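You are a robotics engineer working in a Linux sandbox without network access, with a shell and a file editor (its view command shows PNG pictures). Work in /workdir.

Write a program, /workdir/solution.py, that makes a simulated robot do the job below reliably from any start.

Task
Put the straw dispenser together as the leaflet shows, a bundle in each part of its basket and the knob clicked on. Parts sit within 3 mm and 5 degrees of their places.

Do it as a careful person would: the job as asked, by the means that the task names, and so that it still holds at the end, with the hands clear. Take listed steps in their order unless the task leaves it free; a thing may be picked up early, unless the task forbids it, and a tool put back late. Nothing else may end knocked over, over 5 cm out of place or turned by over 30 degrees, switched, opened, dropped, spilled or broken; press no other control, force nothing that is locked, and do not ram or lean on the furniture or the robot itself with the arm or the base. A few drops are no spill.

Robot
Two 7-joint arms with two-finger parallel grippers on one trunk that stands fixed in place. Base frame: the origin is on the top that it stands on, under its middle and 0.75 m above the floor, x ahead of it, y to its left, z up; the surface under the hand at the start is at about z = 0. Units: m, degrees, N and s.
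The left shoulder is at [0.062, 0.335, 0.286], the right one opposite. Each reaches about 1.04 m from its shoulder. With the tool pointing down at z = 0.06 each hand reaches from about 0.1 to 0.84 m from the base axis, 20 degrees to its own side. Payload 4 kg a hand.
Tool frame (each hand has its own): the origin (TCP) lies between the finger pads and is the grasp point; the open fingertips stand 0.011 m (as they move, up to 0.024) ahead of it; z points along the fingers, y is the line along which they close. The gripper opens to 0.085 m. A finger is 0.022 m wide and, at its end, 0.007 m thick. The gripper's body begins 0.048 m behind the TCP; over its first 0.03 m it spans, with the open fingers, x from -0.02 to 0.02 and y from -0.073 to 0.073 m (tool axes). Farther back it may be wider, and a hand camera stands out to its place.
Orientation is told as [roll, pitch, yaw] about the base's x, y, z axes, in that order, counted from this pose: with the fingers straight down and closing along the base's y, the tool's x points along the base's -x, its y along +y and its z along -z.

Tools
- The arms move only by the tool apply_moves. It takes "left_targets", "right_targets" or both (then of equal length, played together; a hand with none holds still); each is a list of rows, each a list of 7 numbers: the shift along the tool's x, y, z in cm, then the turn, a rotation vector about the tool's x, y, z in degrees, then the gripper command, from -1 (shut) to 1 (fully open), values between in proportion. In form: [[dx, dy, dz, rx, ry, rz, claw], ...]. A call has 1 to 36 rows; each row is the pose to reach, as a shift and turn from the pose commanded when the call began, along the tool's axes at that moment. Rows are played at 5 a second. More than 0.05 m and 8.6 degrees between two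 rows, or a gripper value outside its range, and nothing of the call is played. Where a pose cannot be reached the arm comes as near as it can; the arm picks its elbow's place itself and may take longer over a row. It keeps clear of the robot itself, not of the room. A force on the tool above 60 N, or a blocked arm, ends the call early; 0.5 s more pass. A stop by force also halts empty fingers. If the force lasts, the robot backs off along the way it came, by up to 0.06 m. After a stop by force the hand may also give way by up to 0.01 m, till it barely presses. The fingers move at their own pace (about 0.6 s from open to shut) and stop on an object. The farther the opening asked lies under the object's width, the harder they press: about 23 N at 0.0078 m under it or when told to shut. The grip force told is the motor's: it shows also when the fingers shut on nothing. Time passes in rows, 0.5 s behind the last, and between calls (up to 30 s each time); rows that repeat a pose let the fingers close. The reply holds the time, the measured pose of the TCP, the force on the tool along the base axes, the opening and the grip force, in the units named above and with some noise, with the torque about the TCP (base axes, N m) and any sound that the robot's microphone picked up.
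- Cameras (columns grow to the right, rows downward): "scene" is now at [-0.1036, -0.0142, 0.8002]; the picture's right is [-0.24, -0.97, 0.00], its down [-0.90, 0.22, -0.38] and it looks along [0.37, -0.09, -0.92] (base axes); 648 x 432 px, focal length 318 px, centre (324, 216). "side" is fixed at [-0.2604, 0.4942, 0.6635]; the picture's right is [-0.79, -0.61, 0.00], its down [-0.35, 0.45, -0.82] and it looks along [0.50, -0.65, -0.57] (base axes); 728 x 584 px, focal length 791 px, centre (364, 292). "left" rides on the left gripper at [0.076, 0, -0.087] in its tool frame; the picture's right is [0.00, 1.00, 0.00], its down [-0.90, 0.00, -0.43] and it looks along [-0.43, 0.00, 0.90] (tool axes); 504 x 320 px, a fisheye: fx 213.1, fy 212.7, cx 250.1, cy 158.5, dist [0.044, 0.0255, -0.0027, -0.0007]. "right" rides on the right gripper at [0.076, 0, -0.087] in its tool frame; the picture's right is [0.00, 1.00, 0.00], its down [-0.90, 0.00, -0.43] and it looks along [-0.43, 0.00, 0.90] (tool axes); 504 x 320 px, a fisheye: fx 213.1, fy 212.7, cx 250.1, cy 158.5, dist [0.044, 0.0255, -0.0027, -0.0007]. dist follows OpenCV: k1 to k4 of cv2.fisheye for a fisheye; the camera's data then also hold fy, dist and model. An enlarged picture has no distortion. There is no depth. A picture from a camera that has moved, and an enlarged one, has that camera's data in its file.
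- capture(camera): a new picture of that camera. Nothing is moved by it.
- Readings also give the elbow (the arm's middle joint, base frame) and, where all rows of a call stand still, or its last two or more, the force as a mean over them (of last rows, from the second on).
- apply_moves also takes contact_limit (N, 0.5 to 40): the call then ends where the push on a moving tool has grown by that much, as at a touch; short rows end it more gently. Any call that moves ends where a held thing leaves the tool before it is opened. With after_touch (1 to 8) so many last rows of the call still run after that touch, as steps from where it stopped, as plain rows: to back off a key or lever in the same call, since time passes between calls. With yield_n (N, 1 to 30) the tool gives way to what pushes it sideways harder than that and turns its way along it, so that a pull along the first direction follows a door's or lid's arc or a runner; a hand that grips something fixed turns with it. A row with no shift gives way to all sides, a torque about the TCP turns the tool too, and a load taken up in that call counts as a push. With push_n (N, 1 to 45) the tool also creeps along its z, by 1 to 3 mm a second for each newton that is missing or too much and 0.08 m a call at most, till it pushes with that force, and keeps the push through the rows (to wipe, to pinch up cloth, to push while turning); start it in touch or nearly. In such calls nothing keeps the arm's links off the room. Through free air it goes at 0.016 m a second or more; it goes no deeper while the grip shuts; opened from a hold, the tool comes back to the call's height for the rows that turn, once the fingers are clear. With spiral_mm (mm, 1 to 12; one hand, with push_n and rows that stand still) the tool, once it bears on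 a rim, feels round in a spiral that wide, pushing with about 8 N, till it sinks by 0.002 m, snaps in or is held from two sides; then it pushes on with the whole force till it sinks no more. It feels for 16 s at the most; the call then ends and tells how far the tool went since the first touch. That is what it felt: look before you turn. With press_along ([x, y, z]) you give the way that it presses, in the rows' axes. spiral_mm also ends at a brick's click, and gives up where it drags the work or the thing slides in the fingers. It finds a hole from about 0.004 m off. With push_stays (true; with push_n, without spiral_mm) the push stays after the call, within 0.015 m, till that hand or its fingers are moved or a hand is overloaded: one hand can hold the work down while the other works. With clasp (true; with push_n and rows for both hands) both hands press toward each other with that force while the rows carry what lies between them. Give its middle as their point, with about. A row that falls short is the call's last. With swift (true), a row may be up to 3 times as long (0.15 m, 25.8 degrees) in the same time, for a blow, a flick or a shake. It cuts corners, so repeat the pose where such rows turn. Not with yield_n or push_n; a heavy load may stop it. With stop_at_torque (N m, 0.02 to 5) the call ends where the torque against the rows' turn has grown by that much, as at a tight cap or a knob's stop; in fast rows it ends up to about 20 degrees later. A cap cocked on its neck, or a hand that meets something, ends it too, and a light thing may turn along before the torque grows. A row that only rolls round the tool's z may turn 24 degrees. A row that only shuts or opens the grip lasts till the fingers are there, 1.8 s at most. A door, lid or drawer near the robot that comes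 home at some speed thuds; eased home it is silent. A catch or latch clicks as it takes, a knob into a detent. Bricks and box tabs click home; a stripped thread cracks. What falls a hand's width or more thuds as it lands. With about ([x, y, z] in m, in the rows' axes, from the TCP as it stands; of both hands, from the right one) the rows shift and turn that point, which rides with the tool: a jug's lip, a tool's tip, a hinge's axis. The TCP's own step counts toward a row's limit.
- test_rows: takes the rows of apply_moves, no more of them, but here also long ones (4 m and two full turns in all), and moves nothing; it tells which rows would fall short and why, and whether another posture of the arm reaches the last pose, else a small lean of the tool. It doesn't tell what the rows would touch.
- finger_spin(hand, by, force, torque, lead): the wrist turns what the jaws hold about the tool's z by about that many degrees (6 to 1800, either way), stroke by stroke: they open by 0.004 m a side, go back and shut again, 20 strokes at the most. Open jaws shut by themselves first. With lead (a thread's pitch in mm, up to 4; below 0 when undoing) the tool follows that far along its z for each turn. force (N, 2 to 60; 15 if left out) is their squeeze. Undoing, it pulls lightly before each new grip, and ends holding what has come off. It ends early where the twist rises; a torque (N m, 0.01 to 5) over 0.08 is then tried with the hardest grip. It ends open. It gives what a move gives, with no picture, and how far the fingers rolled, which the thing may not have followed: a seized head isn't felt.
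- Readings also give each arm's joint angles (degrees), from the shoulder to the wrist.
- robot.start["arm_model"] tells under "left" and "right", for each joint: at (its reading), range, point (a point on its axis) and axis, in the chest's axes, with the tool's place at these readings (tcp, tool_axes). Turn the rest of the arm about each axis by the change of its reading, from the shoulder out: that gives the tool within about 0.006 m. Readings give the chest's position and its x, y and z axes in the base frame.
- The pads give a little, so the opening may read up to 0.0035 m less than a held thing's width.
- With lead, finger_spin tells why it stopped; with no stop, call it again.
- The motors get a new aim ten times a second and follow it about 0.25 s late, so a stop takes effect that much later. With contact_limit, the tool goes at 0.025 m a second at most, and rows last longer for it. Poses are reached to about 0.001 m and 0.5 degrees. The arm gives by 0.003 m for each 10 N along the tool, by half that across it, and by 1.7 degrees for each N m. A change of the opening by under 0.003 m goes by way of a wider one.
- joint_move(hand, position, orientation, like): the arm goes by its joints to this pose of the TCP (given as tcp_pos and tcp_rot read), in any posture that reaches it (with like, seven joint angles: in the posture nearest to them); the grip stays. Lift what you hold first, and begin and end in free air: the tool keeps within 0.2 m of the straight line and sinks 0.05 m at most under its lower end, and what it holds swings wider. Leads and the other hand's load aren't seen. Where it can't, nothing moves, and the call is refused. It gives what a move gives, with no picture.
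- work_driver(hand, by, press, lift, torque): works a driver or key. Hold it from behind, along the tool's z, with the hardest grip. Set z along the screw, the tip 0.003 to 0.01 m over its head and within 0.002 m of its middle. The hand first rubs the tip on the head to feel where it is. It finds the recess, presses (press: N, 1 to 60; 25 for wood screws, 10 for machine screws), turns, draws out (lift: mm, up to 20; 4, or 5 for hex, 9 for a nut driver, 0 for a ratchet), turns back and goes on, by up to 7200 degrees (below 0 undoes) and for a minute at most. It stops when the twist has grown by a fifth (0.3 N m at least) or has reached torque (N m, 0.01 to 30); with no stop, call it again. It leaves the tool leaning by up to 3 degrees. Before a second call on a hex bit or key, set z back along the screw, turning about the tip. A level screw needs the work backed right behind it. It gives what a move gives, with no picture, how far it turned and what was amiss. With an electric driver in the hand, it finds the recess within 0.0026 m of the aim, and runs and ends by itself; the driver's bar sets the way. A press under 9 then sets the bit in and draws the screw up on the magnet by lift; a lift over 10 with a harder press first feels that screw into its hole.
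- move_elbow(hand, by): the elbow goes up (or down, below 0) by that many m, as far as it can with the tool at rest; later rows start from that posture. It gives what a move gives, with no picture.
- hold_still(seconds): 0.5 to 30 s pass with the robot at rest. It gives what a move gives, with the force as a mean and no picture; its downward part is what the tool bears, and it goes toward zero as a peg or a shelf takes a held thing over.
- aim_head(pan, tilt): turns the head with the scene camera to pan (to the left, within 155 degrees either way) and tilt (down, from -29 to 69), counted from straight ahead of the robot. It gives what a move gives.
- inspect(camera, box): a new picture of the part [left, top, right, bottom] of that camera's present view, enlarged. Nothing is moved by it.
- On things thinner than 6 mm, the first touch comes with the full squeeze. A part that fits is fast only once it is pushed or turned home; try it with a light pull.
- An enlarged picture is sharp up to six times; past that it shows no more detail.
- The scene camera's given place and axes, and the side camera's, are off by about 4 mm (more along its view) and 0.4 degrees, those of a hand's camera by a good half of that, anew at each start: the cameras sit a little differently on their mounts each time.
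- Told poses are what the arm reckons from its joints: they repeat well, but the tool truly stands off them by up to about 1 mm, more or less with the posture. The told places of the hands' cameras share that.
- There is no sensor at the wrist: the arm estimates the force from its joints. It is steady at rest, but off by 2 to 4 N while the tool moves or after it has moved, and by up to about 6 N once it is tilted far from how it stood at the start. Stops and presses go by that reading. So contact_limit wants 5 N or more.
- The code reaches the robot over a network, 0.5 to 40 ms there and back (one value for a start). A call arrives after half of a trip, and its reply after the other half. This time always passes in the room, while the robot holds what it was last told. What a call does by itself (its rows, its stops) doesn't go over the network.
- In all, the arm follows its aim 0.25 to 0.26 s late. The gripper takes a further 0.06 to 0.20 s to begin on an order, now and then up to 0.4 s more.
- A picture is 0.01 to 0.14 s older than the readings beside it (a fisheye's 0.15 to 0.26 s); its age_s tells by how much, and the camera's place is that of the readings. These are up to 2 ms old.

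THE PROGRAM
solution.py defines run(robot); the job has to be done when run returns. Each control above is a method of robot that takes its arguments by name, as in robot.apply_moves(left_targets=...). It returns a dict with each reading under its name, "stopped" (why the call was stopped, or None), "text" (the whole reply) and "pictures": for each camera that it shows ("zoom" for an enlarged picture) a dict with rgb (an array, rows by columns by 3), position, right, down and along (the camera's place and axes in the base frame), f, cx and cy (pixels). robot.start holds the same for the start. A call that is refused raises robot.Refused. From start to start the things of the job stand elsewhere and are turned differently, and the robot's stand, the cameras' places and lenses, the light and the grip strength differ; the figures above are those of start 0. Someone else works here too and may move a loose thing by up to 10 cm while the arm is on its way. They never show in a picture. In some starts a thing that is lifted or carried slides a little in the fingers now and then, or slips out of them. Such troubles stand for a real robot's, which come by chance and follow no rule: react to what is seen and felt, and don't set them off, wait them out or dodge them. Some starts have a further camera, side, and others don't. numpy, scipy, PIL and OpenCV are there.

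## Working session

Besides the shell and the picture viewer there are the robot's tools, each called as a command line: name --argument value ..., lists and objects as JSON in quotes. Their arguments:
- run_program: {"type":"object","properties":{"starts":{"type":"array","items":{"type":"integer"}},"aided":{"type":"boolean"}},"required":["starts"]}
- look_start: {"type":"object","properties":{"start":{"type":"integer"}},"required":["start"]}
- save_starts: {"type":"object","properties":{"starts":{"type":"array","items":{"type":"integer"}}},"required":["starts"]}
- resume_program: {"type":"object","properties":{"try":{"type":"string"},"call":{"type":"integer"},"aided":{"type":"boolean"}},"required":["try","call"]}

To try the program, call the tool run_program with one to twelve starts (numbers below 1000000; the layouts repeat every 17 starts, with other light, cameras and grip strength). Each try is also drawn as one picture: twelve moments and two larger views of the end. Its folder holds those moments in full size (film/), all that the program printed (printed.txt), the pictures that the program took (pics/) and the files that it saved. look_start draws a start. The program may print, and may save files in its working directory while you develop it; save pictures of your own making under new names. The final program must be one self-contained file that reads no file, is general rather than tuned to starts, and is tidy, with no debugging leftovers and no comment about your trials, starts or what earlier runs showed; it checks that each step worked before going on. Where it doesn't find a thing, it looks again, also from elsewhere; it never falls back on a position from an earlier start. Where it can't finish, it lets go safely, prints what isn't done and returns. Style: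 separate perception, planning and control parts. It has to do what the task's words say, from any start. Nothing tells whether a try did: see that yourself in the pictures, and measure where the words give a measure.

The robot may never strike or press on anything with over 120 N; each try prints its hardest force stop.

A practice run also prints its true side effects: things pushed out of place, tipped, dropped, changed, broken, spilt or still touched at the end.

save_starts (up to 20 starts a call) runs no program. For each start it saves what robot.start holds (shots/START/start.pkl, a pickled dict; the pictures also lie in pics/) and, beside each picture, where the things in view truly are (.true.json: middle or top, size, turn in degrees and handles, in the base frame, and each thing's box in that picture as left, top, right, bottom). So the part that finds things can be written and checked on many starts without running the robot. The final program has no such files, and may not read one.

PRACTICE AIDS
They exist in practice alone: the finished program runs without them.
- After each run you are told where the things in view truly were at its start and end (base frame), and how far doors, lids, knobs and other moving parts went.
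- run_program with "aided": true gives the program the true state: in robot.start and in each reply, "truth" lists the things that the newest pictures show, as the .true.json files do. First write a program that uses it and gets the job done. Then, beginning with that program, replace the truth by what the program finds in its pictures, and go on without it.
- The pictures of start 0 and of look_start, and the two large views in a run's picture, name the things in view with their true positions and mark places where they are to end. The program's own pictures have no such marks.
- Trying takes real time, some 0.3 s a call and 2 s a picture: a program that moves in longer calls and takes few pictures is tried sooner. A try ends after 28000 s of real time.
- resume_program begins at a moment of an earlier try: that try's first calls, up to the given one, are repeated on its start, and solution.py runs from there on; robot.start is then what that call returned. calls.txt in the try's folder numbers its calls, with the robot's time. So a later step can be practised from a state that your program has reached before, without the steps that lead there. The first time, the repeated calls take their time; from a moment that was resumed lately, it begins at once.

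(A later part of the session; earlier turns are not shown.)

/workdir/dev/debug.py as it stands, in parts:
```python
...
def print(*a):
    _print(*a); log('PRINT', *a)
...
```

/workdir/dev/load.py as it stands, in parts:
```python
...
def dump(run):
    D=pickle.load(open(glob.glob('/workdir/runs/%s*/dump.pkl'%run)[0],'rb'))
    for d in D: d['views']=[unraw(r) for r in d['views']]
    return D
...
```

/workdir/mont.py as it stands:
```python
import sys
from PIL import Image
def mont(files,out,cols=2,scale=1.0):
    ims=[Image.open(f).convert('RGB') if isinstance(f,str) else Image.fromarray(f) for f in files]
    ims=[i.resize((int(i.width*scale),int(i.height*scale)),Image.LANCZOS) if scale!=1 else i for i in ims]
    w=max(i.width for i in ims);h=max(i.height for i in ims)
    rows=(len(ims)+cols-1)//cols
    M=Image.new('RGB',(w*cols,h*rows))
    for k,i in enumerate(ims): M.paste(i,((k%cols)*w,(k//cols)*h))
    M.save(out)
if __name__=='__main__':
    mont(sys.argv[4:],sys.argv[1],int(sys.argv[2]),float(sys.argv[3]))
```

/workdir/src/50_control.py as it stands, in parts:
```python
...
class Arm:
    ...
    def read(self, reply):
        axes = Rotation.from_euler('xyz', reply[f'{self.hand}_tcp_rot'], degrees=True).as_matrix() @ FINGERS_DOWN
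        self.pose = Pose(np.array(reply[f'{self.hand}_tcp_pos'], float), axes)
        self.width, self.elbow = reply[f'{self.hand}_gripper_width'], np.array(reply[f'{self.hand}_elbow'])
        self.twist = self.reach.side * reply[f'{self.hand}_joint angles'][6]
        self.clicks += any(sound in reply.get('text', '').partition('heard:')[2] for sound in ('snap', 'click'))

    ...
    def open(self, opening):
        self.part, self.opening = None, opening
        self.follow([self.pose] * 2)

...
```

```bash
cd /workdir; cut -c1-170 runs/018_start31/log.txt | grep -v "elbow by" | head -150; grep -c "elbow by" runs/018*/log.txt; tail -1 runs/018_start20/log.txt
```

```text
   5   2   0    6     joint l [270.0 499.7 400.0] F [-0.8, 0.4, -1.6] w 85.1 q [-34, -6, 5, 95, 0, 91, 90] 
  10   4   0   12     joint r [249.4 -580.5 400.3] F [-0.6, 0.5, -0.5] w 85.1 q [-45, 0, 8, 90, 0, 90, 91] 
  43  27   0   61     joint l [270.4 500.1 400.1] F [0.0, -0.9, -0.3] w 85.1 q [-42, -6, -2, 95, 0, 91, 77] 
  69  42  20  118 survey foot [316.6 -154.1 11.0] tilt 0.0 (err [-1.4 -0.1 0.0] tilt 0) 0.49
  69  42  20  118 survey jar [348.1 3.8 62.7] tilt 11.0 (err [-0.9 -0.2 -0.3] tilt 11) 0.39
  69  42  20  118 survey basket [174.1 213.7 74.1] tilt 0.5 (err [0.1 -0.3 -1.9] tilt 0) 0.53
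  69  42  20  118 survey bundle [357.8 160.5 58.4] tilt 0.8 (err [-0.2 -0.5 -0.6] tilt 0) 0.38
  69  42  20  118 survey bundle [360.9 265.9 58.5] tilt 5.8 (err [2.9 0.9 -0.5] tilt 0) 0.37
  69  42  20  118 survey bundle [358.2 212.4 58.1] tilt 0.6 (err [0.2 -0.6 -0.9] tilt 0) 0.34
  69  42  20  118 survey lid [246.5 -26.4 10.4] tilt 1.5 (err [-0.5 0.6 -0.6] tilt 0) 0.62
  69  42  20  118 survey knob [266.6 47.0 19.0] tilt 2.9 (err [-0.4 0.0 -1.0] tilt 0) 0.57
  93  48  20  142 pin jar [348.0 4.6 62.5] tilt 10.9 (err [-1.0 0.6 -0.5] tilt 11) 0.50 2
 100  50  20  150     joint r [249.2 -580.3 399.7] F [0.2, 2.1, 1.1] w 85.1 q [-47, 0, 6, 90, 0, 90, 68] 
 100  51  20  150 plan jar left direct tilt 11 twist 1 slant 0 cost 0.00 to [316.6 -154.1 119.4]
 106  55  21  157 sight_dispenser foot [317.7 -154.5 10.6] tilt 0.0 (err [-0.3 -0.5 -0.4] tilt 0) 0.72 moved [0.2 -0.1 -0.4]
 110  57  21  162     apply l [348.6 -16.9 173.5] F [-0.3, -0.6, 0.8] w 74.2 q [41, 35, -22, 87, 19, 70, -9] 
 111  59  21  164 pick jar [349.1 3.6 63.1] tilt 10.9 (err [0.1 -0.4 0.1] tilt 11) 0.50 moved [1.2 -1.0 -0.2]
 116  61  21  169     apply l [348.7 -6.1 114.4] F [-0.2, -0.1, -0.7] w 74.2 q [40, 39, -21, 94, 21, 61, -11] 
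 120  65  21  175 grip jar 54.7
 122  67  21  180 held jar [348.8 -6.9 121.6] tilt 11.4 (err [-0.2 0.1 -0.4] tilt 11) 0.56 moved [-1.2 -0.5 0.5] 0.5
 124  70  21  185 dispenser_is_there foot [317.7 -154.7 11.0] tilt 0.0 (err [-0.3 -0.7 -0.0] tilt 0) 0.47 moved [-0.1 -0.2 -0.0]
 124  71  21  187 held jar [317.3 -155.0 100.7] tilt 0.1 (err [0.3 0.0 -0.3] tilt 0) 0.49 moved [0.4 0.0 0.3] 0.0
 130  75  21  197     apply l [318.3 -155.7 119.8] F [-0.8, 0.1, 0.5] w 54.7 q [48, 45, -24, 79, 19, 60, -15] stopped in row 14 (left hand): touch; the commanded pose now
 137  83  22  207 pin jar [317.4 -155.0 66.5] tilt 0.0 (err [-0.6 0.0 -0.5] tilt 0) 0.53 2
 139  86  22  211 sight_dispenser rim [317.2 -155.1 124.5] tilt 0.0 (err [-0.8 -0.1 57.5] tilt 0) 0.75 moved [-0.2 -0.1 -0.5]
 139  86  22  211 CHECK jar True
 146  88  22  218     joint l [270.0 500.3 400.1] F [-1.7, -0.9, -0.6] w 74.2 q [-35, -6, 4, 95, 0, 91, -11] 
 156  96  22  234 pin basket [172.3 214.0 74.3] tilt 0.0 (err [-1.7 0.0 -1.7] tilt 0) 0.70 2
 156  97  23  236 plan basket right direct tilt 0 twist 79 slant 0 cost 0.00 to [317.2 -155.1 159.9]
 162 101  23  243 sight_dispenser rim [317.0 -154.4 124.2] tilt 0.0 (err [-1.0 0.6 57.2] tilt 0) 0.80 moved [-0.4 0.2 -0.8]
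 169 104  23  251     apply r [173.3 213.9 208.1] F [0.7, 1.3, 1.0] w 34.6 q [67, 40, -22, 70, 15, 73, -89] 
 170 106  23  253 pick basket [172.2 213.9 76.0] tilt 0.0 (err [-1.8 -0.1 0.0] tilt 0) 0.69 moved [-0.1 -0.2 0.0]
 174 108  23  258     apply r [172.4 214.3 148.0] F [-0.2, 2.9, 0.8] w 34.6 q [66, 44, -22, 76, 17, 64, -91] 
 178 112  23  264 grip basket 6.1
 180 114  23  269 held basket [172.8 214.3 136.2] tilt 0.0 (err [-1.2 0.3 0.2] tilt 0) 0.70 moved [0.3 -0.8 -0.2] 0.0
 185 118  23  282 dispenser_is_there rim [319.3 -156.6 124.0] tilt 0.0 (err [1.3 -1.6 57.0] tilt 0) 0.26 moved [2.4 -2.2 -1.0]
 188 121  24  289 sight_dispenser rim [316.4 -154.5 125.0] tilt 0.0 (err [-1.6 0.5 58.0] tilt 0) 0.72 moved [-0.2 -0.0 -0.0]
 188 122  24  290 held basket [259.6 -105.1 117.9] tilt 0.1 (err [-1.4 0.9 -0.1] tilt 0) 0.71 moved [-0.2 0.5 0.1] 0.0
 191 125  24  297 dispenser_is_there rim [320.6 -158.6 123.2] tilt 0.0 (err [2.6 -3.6 56.2] tilt 0) 0.22 moved [4.2 -4.1 -1.8]
 194 128  24  305 sight_dispenser rim [316.9 -154.4 125.2] tilt 0.0 (err [-1.1 0.6 58.2] tilt 0) 0.72 moved [-0.3 -0.0 0.2]
 194 129  24  307 held basket [259.0 -104.9 118.0] tilt 0.2 (err [-1.0 1.1 -0.0] tilt 0) 0.72 moved [0.4 -0.2 0.3] 0.0
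 197 132  25  316 dispenser_is_there rim [318.7 -156.9 124.1] tilt 0.0 (err [0.7 -1.9 57.1] tilt 0) 0.24 moved [1.8 -2.5 -0.9]
 197 133  25  317 held basket [316.0 -154.3 222.1] tilt 0.0 (err [-1.0 0.7 0.1] tilt 0) 0.72 moved [-0.2 0.2 -0.2] 0.0
 205 137  25  332     apply r [316.1 -154.3 238.9] F [0.8, 2.5, 1.1] w 6.1 q [26, 6, -8, 114, 1, 60, -80] 
 209 138  25  340     apply r [316.7 -153.6 200.4] F [-2.0, 1.7, 0.7] w 6.1 q [27, 9, -8, 119, 2, 52, -81] 
 214 139  25  348     apply r [317.1 -154.1 160.4] F [-1.1, 1.3, -1.2] w 6.1 q [27, 13, -8, 123, 2, 44, -82] 
 215 140  25  350     apply r [317.3 -153.7 159.8] F [-2.3, 0.1, 0.6] w 6.1 q [27, 13, -8, 123, 2, 44, -82] stopped in row 2 (right hand): touch; the commanded pose now l
 222 148  25  362 pin basket [317.3 -154.7 87.2] tilt 0.0 (err [-0.7 0.3 -0.8] tilt 0) 0.68 2
 224 151  25  365 sight_dispenser rim [316.6 -154.5 124.7] tilt 0.0 (err [-1.4 0.5 57.7] tilt 0) 0.73 moved [-0.2 0.1 -0.3]
 224 151  25  365 dividers 114 0.79 [114.0]
 224 151  25  365 CHECK basket True
 229 157  26  374 pin bundle [356.9 161.3 59.4] tilt 0.0 (err [-1.1 0.3 0.4] tilt 0) 0.50 2
 229 158  29  379 plan bundle 1 right direct tilt 0 twist -16 slant 0 cost 0.00 to [324.2 -144.0 152.4]
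 236 160  29  385     apply r [357.1 161.3 183.3] F [-0.7, 0.2, 1.0] w 33.9 q [42, 46, -35, 67, 26, 74, -1] 
 237 162  29  387 pick bundle [356.7 161.4 59.0] tilt 0.0 (err [-1.3 0.4 0.0] tilt 0) 0.52 moved [-0.2 0.1 0.0]
 242 164  29  392     apply r [356.8 161.7 123.0] F [-1.3, 0.0, 2.9] w 33.9 q [42, 50, -33, 72, 27, 66, -2] 
 246 168  29  398 grip bundle 1 16.0
 247 169  29  401 PRINT bundle 1: the bundle 1 slipped out of the fingers.
 257 173  29  413     joint r [249.8 -580.4 400.4] F [-2.0, 1.3, 0.8] w 14.7 q [-43, 0, 10, 90, 0, 90, 4] 
 282 192  29  451     joint l [269.3 500.1 400.1] F [1.1, 0.5, -2.8] w 74.2 q [-36, -6, 3, 95, 0, 91, 90] 
 303 203  36  489 survey foot [316.5 -154.6 11.0] tilt 0.0 (err [-1.5 -0.6 0.0] tilt 0) 0.45
 303 203  36  489 survey jar [316.5 -154.6 67.0] tilt 0.0 (err [-1.5 0.4 0.0] tilt 0) 0.28
 303 203  36  489 survey basket [316.5 -154.6 88.0] tilt 0.0 (err [-1.5 0.4 0.0] tilt 0) 0.36
 303 203  36  489 survey bundle [356.8 264.2 59.4] tilt 0.2 (err [-1.2 -0.8 0.4] tilt 0) 0.34
 303 203  36  489 survey bundle [357.0 212.6 58.7] tilt 0.2 (err [-1.0 -0.4 -0.3] tilt 0) 0.33
 303 203  36  489 survey bundle [376.8 274.6 48.6] tilt 14.8 (err [18.8 9.6 -10.4] tilt 0) 0.23
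 303 203  36  489 survey lid [246.4 -26.7 10.6] tilt 1.3 (err [-0.6 0.3 -0.4] tilt 0) 0.56
 303 203  36  489 survey knob [266.9 47.0 18.3] tilt 5.7 (err [-0.1 -0.0 -1.7] tilt 0) 0.58
 315 209  37  505 pin bundle [357.2 265.1 58.6] tilt 0.0 (err [-0.8 0.1 -0.4] tilt 0) 0.50 2
 315 210  48  529 plan bundle 1 right direct tilt 15 twist 26 slant 15 cost 0.37 to [323.5 -172.6 154.5]
 330 213  48  535 sight_dispenser rim [316.6 -154.6 124.9] tilt 0.0 (err [-1.4 0.4 57.9] tilt 0) 0.70 moved [-0.2 -0.5 -0.1]
 330 213  48  535 dividers 114 0.82 [114.0]
 336 216  48  543     apply r [341.6 249.8 186.6] F [0.3, 0.2, -0.1] w 33.9 q [59, 42, -15, 70, 19, 56, -32] 
 336 218  48  546 pick bundle [357.7 265.3 59.1] tilt 0.0 (err [-0.3 0.3 0.1] tilt 0) 0.36 moved [0.4 0.2 0.1]
 341 220  48  552     apply r [352.9 261.2 128.0] F [-0.6, 0.0, 0.7] w 33.9 q [60, 48, -13, 71, 20, 50, -34] 
 345 224  48  558 grip bundle 1 16.0
 347 226  49  564 held bundle [347.7 256.8 119.1] tilt 2.6 (err [-0.3 0.8 2.1] tilt 3) 0.52 moved [5.9 -0.8 -1.3] 2.6
 352 230  49  576 dispenser_is_there rim [316.6 -154.2 125.0] tilt 0.0 (err [-1.4 0.8 58.0] tilt 0) 0.48 moved [-0.0 0.4 -0.0]
 352 231  49  578 held bundle [302.9 -153.5 234.1] tilt 0.2 (err [-0.1 0.5 2.1] tilt 1) 0.55 moved [-0.3 0.8 0.2] 0.0
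 360 235  49  592     apply r [298.0 -152.8 237.6] F [-1.0, -0.4, 0.8] w 16.0 q [38, -2, -7, 124, 11, 50, -51] 
 364 236  49  600     apply r [298.1 -153.0 188.9] F [-2.6, 0.0, 0.8] w 16.0 q [38, 3, -8, 130, 15, 39, -57] 
 368 237  49  607     apply r [297.5 -154.3 153.7] F [-0.4, 1.8, 0.4] w 16.0 q [39, 7, -8, 134, 19, 31, -62] 
 372 242  49  616 sight_dispenser rim [316.6 -154.6 125.4] tilt 0.0 (err [-1.4 0.4 58.4] tilt 0) 0.76 moved [-0.4 0.1 0.4]
 372 242  49  616 dividers 114 0.82 [114.0]
 372 242  49  616 ends [-0.3 -0.9 1.0] 0.59
 372 242  49  616 CHECK bundle 1 True
 378 248  50  626 pin bundle [356.0 212.7 59.4] tilt 0.0 (err [-1.0 -0.3 0.4] tilt 0) 0.49 2
 378 249  52  632 plan bundle 2 right direct tilt 0 twist 77 slant 0 cost 0.00 to [324.3 -144.1 152.4]
 384 251  52  636     apply r [355.8 212.8 182.4] F [-1.5, -0.1, 1.9] w 33.9 q [58, 49, -9, 55, 7, 77, -80] 
 385 253  52  639 pick bundle [355.9 213.0 59.0] tilt 0.0 (err [-1.1 -0.0 0.0] tilt 0) 0.50 moved [-0.1 0.3 0.0]
 389 255  52  646     apply r [355.3 212.9 122.5] F [-0.3, 0.3, -0.6] w 33.9 q [58, 52, -8, 61, 7, 68, -80] 
 394 259  52  652 grip bundle 2 16.0
 396 261  52  657 held bundle [354.9 212.6 119.2] tilt 0.1 (err [-1.1 0.6 -0.8] tilt 0) 0.59 moved [-0.7 0.5 0.3] 0.0
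 400 265  53  667 dispenser_is_there rim [317.0 -154.7 124.9] tilt 0.0 (err [-1.0 0.3 57.9] tilt 0) 0.50 moved [0.3 -0.2 -0.1]
 400 266  53  669 held bundle [322.7 -167.0 236.7] tilt 2.1 (err [-0.3 -1.0 2.7] tilt 1) 0.61 moved [-0.6 0.0 -1.1] 2.4
 408 270  53  683     apply r [321.5 -163.6 233.3] F [-1.0, 0.5, 2.6] w 16.0 q [37, 5, 2, 116, 3, 59, -96] 
 412 271  53  694     apply r [320.8 -163.8 181.9] F [-1.9, 2.2, 0.2] w 16.0 q [37, 10, 2, 122, 3, 48, -96] 
 415 272  53  701     apply r [320.6 -163.3 153.6] F [-1.0, 1.7, 0.3] w 16.0 q [36, 14, 2, 124, 2, 43, -96] 
 420 277  53  709 sight_dispenser rim [316.8 -154.8 125.0] tilt 0.0 (err [-1.2 0.2 58.0] tilt 0) 0.74 moved [-0.3 -0.2 -0.0]
 420 277  53  709 dividers 114 0.78 [114.0]
 420 277  53  709 ends [-0.3 -0.7 0.1] 0.59
 420 277  53  709 ends [-0.6 -0.8 0.5] 0.61
 420 277  53  709 CHECK bundle 2 True
 427 279  53  719     joint r [250.0 -579.6 399.9] F [-1.1, 0.7, 2.4] w 28.2 q [-35, 0, 18, 90, 0, 91, -88] 
 432 285  54  729 pin bundle [377.4 274.1 51.1] tilt 20.2 (err [18.4 142.1 -7.9] tilt 0) 0.00 2
 432 285  54  729 PRINT bundle 3: it is not where it was seen.
 437 287  54  735     joint l [269.5 500.5 400.6] F [1.3, -1.8, -0.4] w 74.2 q [-38, -6, 1, 95, 0, 91, 91] 
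 460 304  54  776     joint l [269.6 500.4 400.2] F [0.0, 0.3, -1.4] w 74.2 q [-33, -6, 5, 95, 0, 91, -89] 
 480 315  58  809 survey foot [316.8 -154.6 11.0] tilt 0.0 (err [-1.2 -0.6 0.0] tilt 0) 0.40
 480 315  58  809 survey jar [316.8 -154.6 67.0] tilt 0.0 (err [-1.2 0.4 0.0] tilt 0) 0.28
 480 315  58  809 survey basket [316.8 -154.6 88.0] tilt 0.0 (err [-1.2 0.4 0.0] tilt 0) 0.27
 480 315  58  809 survey bundle [358.9 132.2 57.4] tilt 1.4 (err [-0.1 0.2 -1.6] tilt 0) 0.36
 480 315  58  809 survey lid [246.5 -26.6 10.3] tilt 0.6 (err [-0.5 0.4 -0.7] tilt 0) 0.52
 480 315  58  809 survey knob [262.9 22.9 18.5] tilt 5.6 (err [-0.1 -0.1 -1.5] tilt 0) 0.55
 489 321  59  823 pin bundle [357.4 133.2 55.9] tilt 0.0 (err [-1.6 1.2 -3.1] tilt 0) 0.45 2
 489 322  61  828 plan bundle 3 right direct tilt 0 twist 88 slant 0 cost 0.00 to [324.4 -144.2 152.4]
 495 325  61  834 sight_dispenser rim [316.7 -154.7 124.5] tilt 0.0 (err [-1.3 0.3 57.5] tilt 0) 0.79 moved [-0.3 0.1 -0.5]
 495 325  61  834 dividers 114 0.77 [114.0]
 495 325  61  834 ends [-0.2 -0.7 1.3] 0.61
 495 325  61  834 ends [-0.6 -0.7 0.4] 0.59
 495 325  61  834 ends [-11.0 -6.1 25.8] 0.35
 503 328  61  843     apply r [357.7 132.5 183.1] F [-1.2, 0.6, 1.8] w 33.9 q [54, 39, -5, 75, 3, 67, -90] 
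 504 330  62  845 pick bundle [357.5 132.8 58.9] tilt 0.0 (err [-1.5 0.8 -0.1] tilt 0) 0.51 moved [0.1 -0.3 0.0]
 508 332  62  850     apply r [358.3 132.9 122.9] F [-1.1, 3.3, 1.2] w 33.9 q [54, 42, -6, 79, 5, 58, -91] 
 510 334  62  854 grip bundle 3 16.0
 512 336  62  858 held bundle [357.5 132.5 118.4] tilt 0.1 (err [-1.5 0.5 -0.6] tilt 0) 0.62 moved [0.3 0.3 0.2] 0.0
 517 340  62  869 dispenser_is_there rim [316.4 -154.6 125.0] tilt 0.0 (err [-1.6 0.4 58.0] tilt 0) 0.48 moved [-0.3 0.1 0.0]
 517 341  62  871 held bundle [324.9 -142.0 236.2] tilt 2.3 (err [-0.1 2.0 3.2] tilt 1) 0.56 moved [-0.3 -1.1 -1.3] 2.3
 523 343  62  881     apply r [322.5 -148.2 233.3] F [-0.5, 4.2, 0.9] w 16.0 q [14, 6, -21, 115, 2, 57, 24] 
 528 344  62  890     apply r [323.1 -149.1 185.4] F [-0.9, 0.0, 0.4] w 16.0 q [16, 11, -21, 121, 4, 47, 21] 
 531 345  62  898     apply r [322.4 -148.2 152.5] F [-0.1, 1.6, 1.7] w 16.0 q [16, 15, -20, 124, 6, 40, 20] 
 536 350  62  907 sight_dispenser rim [317.0 -154.8 125.1] tilt 0.0 (err [-1.0 0.2 58.1] tilt 0) 0.78 moved [-0.2 -0.1 0.1]
 536 350  62  907 dividers 114 0.74 [114.0]
 536 350  62  907 ends [-0.1 -0.6 1.3] 0.57
 536 350  62  907 ends [-0.6 -0.8 0.8] 0.59
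 536 350  62  907 ends [-1.1 -1.2 3.5] 0.59
 536 350  62  907 CHECK bundle 3 True
 541 352  62  915     joint r [249.7 -580.1 399.8] F [-0.9, 1.0, 1.3] w 28.2 q [-38, -1, 15, 90, 0, 90, 37] 
 550 359  63  930 pin lid [246.8 -27.0 10.9] tilt 0.0 (err [-0.2 -0.0 -0.1] tilt 0) 0.73 2
 550 360  63  931 plan lid left direct tilt 0 twist 57 slant 0 cost 0.00 to [317.0 -154.8 146.9]
 553 363  63  937 sight_dispenser rim [317.5 -155.4 125.0] tilt 0.0 (err [-0.5 -0.4 58.0] tilt 0) 0.76 moved [-0.2 -0.0 0.0]
 566 367  63  954     apply l [246.2 -26.2 110.7] F [0.1, -1.0, -1.3] w 74.2 q [36, 34, -38, 110, 28, 46, 31] 
 568 368  63  956     apply l [246.1 -27.3 86.9] F [-0.8, -0.6, -1.4] w 74.2 q [38, 36, -36, 112, 31, 42, 28] 
 568 370  63  958 pick lid [247.5 -27.0 10.8] tilt 0.0 (err [0.5 0.0 -0.1] tilt 0) 0.72 moved [0.7 0.0 0.0]
 573 372  63  964     apply l [247.6 -27.0 26.1] F [-1.1, 0.3, 0.3] w 74.2 q [42, 43, -29, 114, 37, 33, 23] 
 577 376  63  970 grip lid 54.7
 579 378  64  976 held lid [248.3 -26.8 71.9] tilt 0.4 (err [0.3 0.2 -0.1] tilt 0) 0.73 moved [-0.1 -0.8 -0.3] 0.0
 582 381  64  984 dispenser_is_there rim [317.7 -155.1 125.1] tilt 0.0 (err [-0.3 -0.1 58.1] tilt 0) 0.36 moved [0.2 0.2 0.1]
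 582 382  64  985 held lid [317.6 -154.9 194.6] tilt 0.1 (err [0.6 0.1 0.6] tilt 0) 0.70 moved [-0.0 -0.0 -0.0] 0.0
 590 386  64 1001     apply l [317.1 -154.4 153.3] F [-0.9, -0.6, -0.8] w 54.7 q [42, 45, -37, 77, 27, 66, 38] 
runs/018_start20/log.txt:11
runs/018_start31/log.txt:5
 661 393  49 1200 END {'apply_moves': (234, 875), 'joint_move': (9, 54), 'aim_head': (1, 1), 'hold_still': (1, 1), 'capture': (1, 1), 'inspect': (83, 114), 'move_elbow': (11, 75), 'test_rows': (53, 31)}
```

```bash
cd /workdir && cat > tmp/t17.py <<'E'
exec(open('/workdir/dev/load.py').read())
import sys
D=dump(sys.argv[1]); last={}
for d in D:
    for i,t in enumerate(d['truth']):
        if any(k in t['name'] for k in sys.argv[2:]):
            key=(t['name'],tuple(np.round(np.array(t['centre'])/0.004)))
            if key not in last: last[key]=1; print(d['call'],d['tag'],t['name'],t['centre'],t.get('tilt'),t.get('yaw'))
E
python3 tmp/t17.py 018_start31 bundle board knob; grep "elbow by" runs/018*/log.txt | cut -c1-200
```

```text
42 survey straw bundle [0.358, 0.265, 0.059] 0 -90.0
42 survey straw bundle [0.358, 0.213, 0.059] 0 -90.0
42 survey straw bundle [0.358, 0.161, 0.059] 0 -90.0
42 survey lift knob [0.267, 0.047, 0.02] 0 -99.0
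42 survey straw board [0.31, 0.165, 0.02] 0 -90.0
226 held straw bundle [0.348, 0.256, 0.117] 3 -90.0
226 held straw bundle [0.357, 0.213, 0.059] 0 -90.0
226 held straw bundle [0.357, 0.16, 0.059] 0 -89.0
226 held straw board [0.309, 0.164, 0.02] 0 -90.0
230 dispenser_is_there straw bundle [0.303, -0.154, 0.232] 1 -135.0
242 sight_dispenser straw bundle [0.305, -0.155, 0.066] 0 -133.0
261 held straw bundle [0.356, 0.212, 0.12] 0 -90.0
265 dispenser_is_there straw bundle [0.323, -0.166, 0.234] 1 -135.0
265 dispenser_is_there straw bundle [0.359, 0.132, 0.059] 0 -102.0
265 dispenser_is_there lift knob [0.263, 0.023, 0.02] 0 -102.0
277 sight_dispenser straw bundle [0.304, -0.154, 0.066] 0 -133.0
277 sight_dispenser straw bundle [0.322, -0.168, 0.066] 0 -142.0
277 sight_dispenser straw board [0.312, 0.138, 0.02] 0 -93.0
336 held straw bundle [0.359, 0.132, 0.119] 0 -102.0
340 dispenser_is_there straw bundle [0.325, -0.144, 0.233] 1 -14.0
350 sight_dispenser straw bundle [0.324, -0.145, 0.066] 0 -16.0
422 held lift knob [0.262, 0.023, 0.08] 0 -102.0
425 dispenser_is_there lift knob [0.319, -0.157, 0.197] 1 -131.0
438 pin lift knob [0.318, -0.155, 0.164] 0 -131.0
runs/018_start20/log.txt:  70  41   0   96     elbow by 0.06 [0.1539, -0.3141, 0.6959] [14, 14, -43, 115, 11, 56, 68] 
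runs/018_start20/log.txt: 484 315  45  823     elbow by 0.05 [0.2389, 0.2031, 0.6448] [37, 32, -20, 88, 11, 63, 47] 
runs/018_start20/log.txt: 524 334  47  896     elbow by 0.25 [0.2879, 0.332, 0.6389] [1, 33, -40, 131, 44, -31, -108] left hand out of reach, approached as far as the arm can: row 1
runs/018_start20/log.txt: 529 336  47  908     elbow by 0.06 [0.382, 0.296, 0.5539] [7, 51, -38, 136, 33, -60, -128] 
runs/018_start20/log.txt: 535 338  47  920     elbow by 0.09 [0.3441, 0.1101, 0.5049] [39, 59, -3, 133, 36, -98, -171] 
runs/018_start20/log.txt: 553 346  47  968     elbow by 0.08 [0.2071, 0.2522, 0.6721] [30, 24, -30, 108, 2, 21, -26] 
runs/018_start20/log.txt: 577 356  47 1032     elbow by 0.27 [0.3611, 0.305, 0.5791] [6, 46, -38, 125, 59, -42, -166] left hand out of reach, approached as far as the arm can: row 1
runs/018_start20/log.txt: 582 358  47 1044     elbow by 0.09 [0.405, 0.217, 0.4989] [19, 60, -16, 122, 62, -78, -173] 
runs/018_start20/log.txt: 594 363  47 1074     elbow by 0.14 [0.2988, 0.3159, 0.6319] [5, 35, -52, 114, -31, 10, -41] left hand out of reach, approached as far as the arm can: row 1
runs/018_start20/log.txt: 616 372  48 1128     elbow by 0.27 [0.3568, 0.299, 0.582] [7, 46, -36, 124, 60, -43, -167] left hand out of reach, approached as far as the arm can: row 1
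runs/018_start20/log.txt: 621 374  48 1139     elbow by 0.08 [0.4071, 0.2239, 0.4982] [18, 60, -18, 122, 62, -76, -172] 
runs/018_start31/log.txt:  69  41   0   97     elbow by 0.06 [0.1559, -0.315, 0.6952] [13, 14, -44, 114, 11, 56, 68] 
runs/018_start31/log.txt: 268 184  29  430     elbow by 0.04 [0.1731, 0.192, 0.6669] [53, 26, -33, 74, 14, 85, -61] 
runs/018_start31/log.txt: 277 189  29  443     elbow by 0.05 [0.1709, 0.192, 0.667] [53, 25, -32, 74, 13, 85, 90] 
runs/018_start31/log.txt: 476 311  54  797     elbow by 0.06 [0.1611, -0.1721, 0.6629] [59, 27, -24, 70, 11, 85, -8] 
runs/018_start31/log.txt: 558 365  63  944     elbow by 0.06 [0.198, 0.1691, 0.649] [51, 31, -24, 91, 14, 61, -28] 
```

View /workdir/runs/018_start31/film.png

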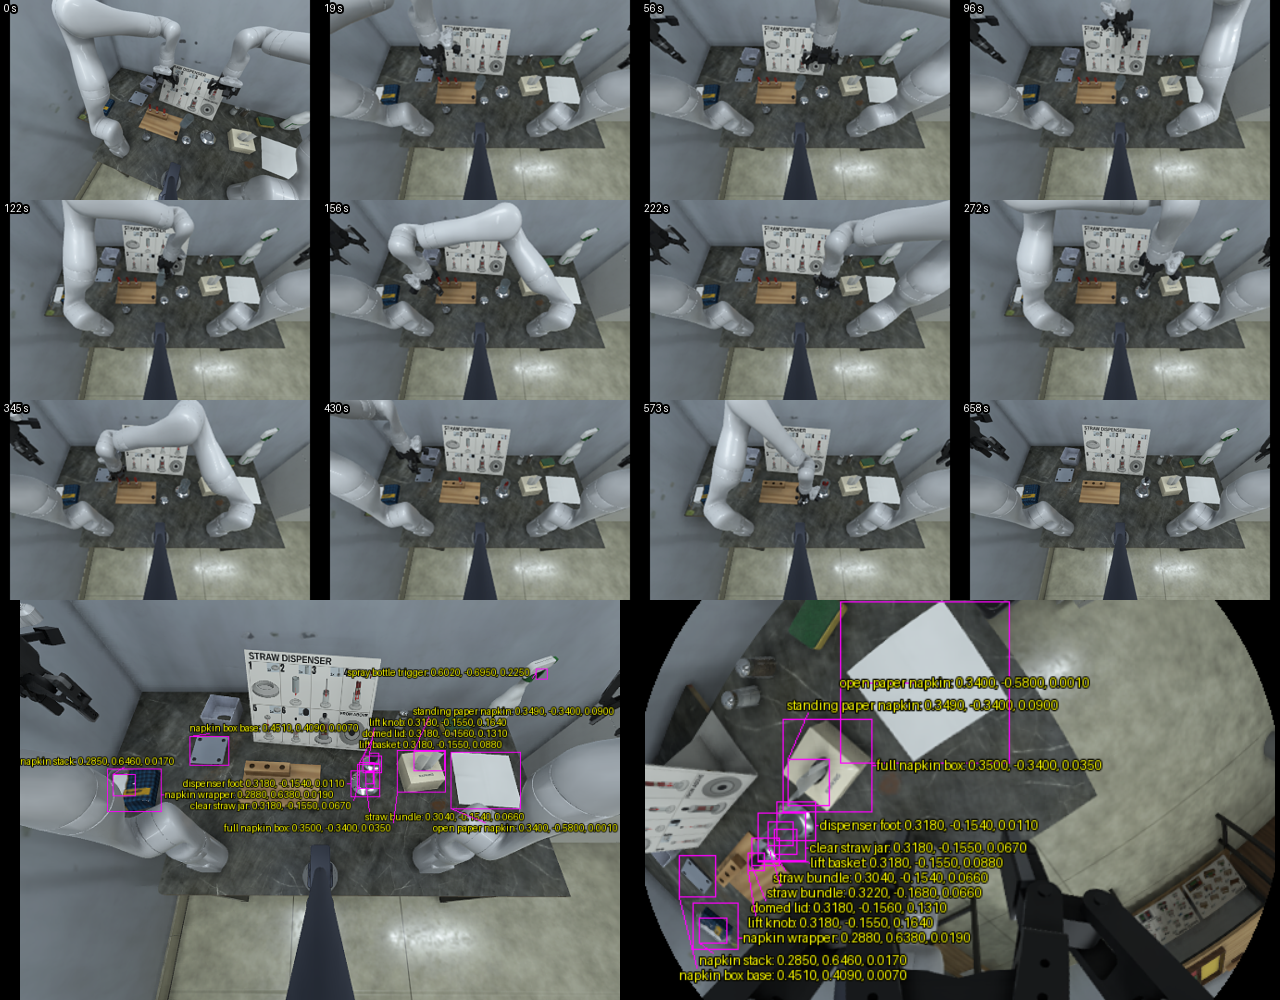

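```bash
cd /workdir && awk '$1>=470' runs/018_start20/log.txt | cut -c1-200
```

```text
 473 308  45  807     joint r [249.5 -580.3 399.3] F [0.5, -0.3, -0.3] w 74.1 q [-55, 0, -2, 90, 0, 90, 37] 
 473 309  45  808 plan knob left direct tilt 1 twist 136 slant 90 cost 0.07 to [361.4 -166.0 163.0]
 479 313  45  817 sight_dispenser lid [361.4 -184.3 131.5] tilt 0.0 (err [0.4 0.7 0.5] tilt 0) 0.74 moved [0.1 0.2 0.7]
 484 315  45  823     elbow by 0.05 [0.2389, 0.2031, 0.6448] [37, 32, -20, 88, 11, 63, 47] 
 492 317  45  831     apply l [435.8 51.8 110.4] F [-0.3, -1.7, 3.4] w 42.0 q [15, 40, -33, 96, 24, 52, 115] 
 494 318  45  833     apply l [436.2 51.8 91.1] F [1.2, -0.8, 1.9] w 42.0 q [16, 41, -32, 98, 26, 50, 113] 
 495 320  46  835 pick knob [432.8 52.2 12.1] tilt 91.3 (err [-2.2 0.2 0.1] tilt 90) 0.66 moved [-1.7 0.7 0.0]
 499 322  46  840     apply l [432.3 52.2 30.8] F [-0.7, 0.9, 2.2] w 42.0 q [18, 47, -28, 101, 30, 41, 110] 
 503 326  46  847 grip knob 23.7
 505 328  46  852 held knob [434.7 52.6 71.4] tilt 91.2 (err [-1.3 0.6 -0.6] tilt 90) 0.67 moved [-0.2 0.4 1.0] 0.0
 519 333  47  884 ELBOW off left [215.8 227.3 -249.7] [0.439, 0.462, 0.4118]
 524 334  47  896     elbow by 0.25 [0.2879, 0.332, 0.6389] [1, 33, -40, 131, 44, -31, -108] left hand out of reach, approached as far as the arm can: row 1
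 529 336  47  908     elbow by 0.06 [0.382, 0.296, 0.5539] [7, 51, -38, 136, 33, -60, -128] 
 533 337  47  915 ELBOW off left [131.2 186.9 -92.7] [0.458, 0.2789, 0.4122]
 535 338  47  920     elbow by 0.09 [0.3441, 0.1101, 0.5049] [39, 59, -3, 133, 36, -98, -171] 
 535 339  47  922 dispenser_is_there lid [358.4 -185.0 131.9] tilt 0.0 (err [-2.6 -0.0 0.9] tilt 0) 0.47 moved [-2.9 -0.8 1.1]
 550 345  47  961 ELBOW off left [183.7 92.1 -75.3] [0.3351, 0.307, 0.604]
 553 346  47  968     elbow by 0.08 [0.2071, 0.2522, 0.6721] [30, 24, -30, 108, 2, 21, -26] 
 562 350  47  992 sight_dispenser lid [361.1 -184.7 131.4] tilt 0.0 (err [0.1 0.3 0.4] tilt 0) 0.76 moved [0.1 0.0 0.6]
 562 351  47  994 held knob [321.3 -117.3 168.6] tilt 89.4 (err [0.3 0.7 -2.4] tilt 88) 0.61 moved [-1.3 0.6 1.5] 0.0
 572 355  47 1020 ELBOW off left [180.8 246.5 -273.9] [0.464, 0.4359, 0.3391]
 577 356  47 1032     elbow by 0.27 [0.3611, 0.305, 0.5791] [6, 46, -38, 125, 59, -42, -166] left hand out of reach, approached as far as the arm can: row 1
 580 357  47 1040 ELBOW off left [93.3 194.1 -85.3] [0.457, 0.3388, 0.424]
 582 358  47 1044     elbow by 0.09 [0.405, 0.217, 0.4989] [19, 60, -16, 122, 62, -78, -173] 
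 582 359  47 1046 dispenser_is_there lid [357.8 -184.7 131.5] tilt 0.0 (err [-3.2 0.3 0.5] tilt 0) 0.40 moved [-3.4 0.0 0.6]
 589 362  47 1063 ELBOW off left [209.4 157.3 -142.1] [0.403, 0.3748, 0.526]
 594 363  47 1074     elbow by 0.14 [0.2988, 0.3159, 0.6319] [5, 35, -52, 114, -31, 10, -41] left hand out of reach, approached as far as the arm can: row 1
 601 366  48 1093 sight_dispenser lid [360.1 -185.0 130.9] tilt 0.0 (err [-0.9 -0.0 -0.1] tilt 0) 0.76 moved [0.1 0.1 0.0]
 601 367  48 1094 held knob [320.8 -117.3 169.0] tilt 89.4 (err [-0.2 -0.3 -2.0] tilt 88) 0.59 moved [0.2 0.0 -0.9] 0.0
 611 371  48 1116 ELBOW off left [181.2 244.8 -270.6] [0.4641, 0.4327, 0.342]
 616 372  48 1128     elbow by 0.27 [0.3568, 0.299, 0.582] [7, 46, -36, 124, 60, -43, -167] left hand out of reach, approached as far as the arm can: row 1
 619 373  48 1136 ELBOW off left [92.0 188.7 -79.6] [0.455, 0.3329, 0.4301]
 621 374  48 1139     elbow by 0.08 [0.4071, 0.2239, 0.4982] [18, 60, -18, 122, 62, -76, -172] 
 621 375  48 1141 dispenser_is_there lid [358.4 -185.0 131.8] tilt 0.0 (err [-2.6 -0.0 0.8] tilt 0) 0.40 moved [-1.7 0.0 0.9]
 621 376  48 1142 held knob [359.0 -185.6 195.0] tilt 0.1 (err [-2.0 -1.6 -1.0] tilt 2) 0.71 moved [0.5 -1.4 0.2] 0.0
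 627 380  48 1157     apply l [360.0 -164.9 162.1] F [-1.3, 0.0, 5.8] w 23.2 q [18, 65, -17, 120, 63, -78, -169] heard: snap stopped in row 12 (left hand): touch; the commanded pose now lies on the ro
 645 391  49 1184 pin knob [360.6 -184.2 161.9] tilt 0.0 (err [-0.4 1.8 -2.1] tilt 0) 0.82 2
 645 391  49 1184 CHECK knob True
 645 391  49 1184 PRINT The dispenser is together.
 661 393  49 1200     joint l [270.1 499.5 399.8] F [3.2, -1.1, 0.6] w 42.4 q [-36, -6, 3, 95, 0, 91, -90] 
 661 393  49 1200 END {'apply_moves': (234, 875), 'joint_move': (9, 54), 'aim_head': (1, 1), 'hold_still': (1, 1), 'capture': (1, 1), 'inspect': (83, 114), 'move_elbow': (11, 75), 'test_rows': (53, 31
```

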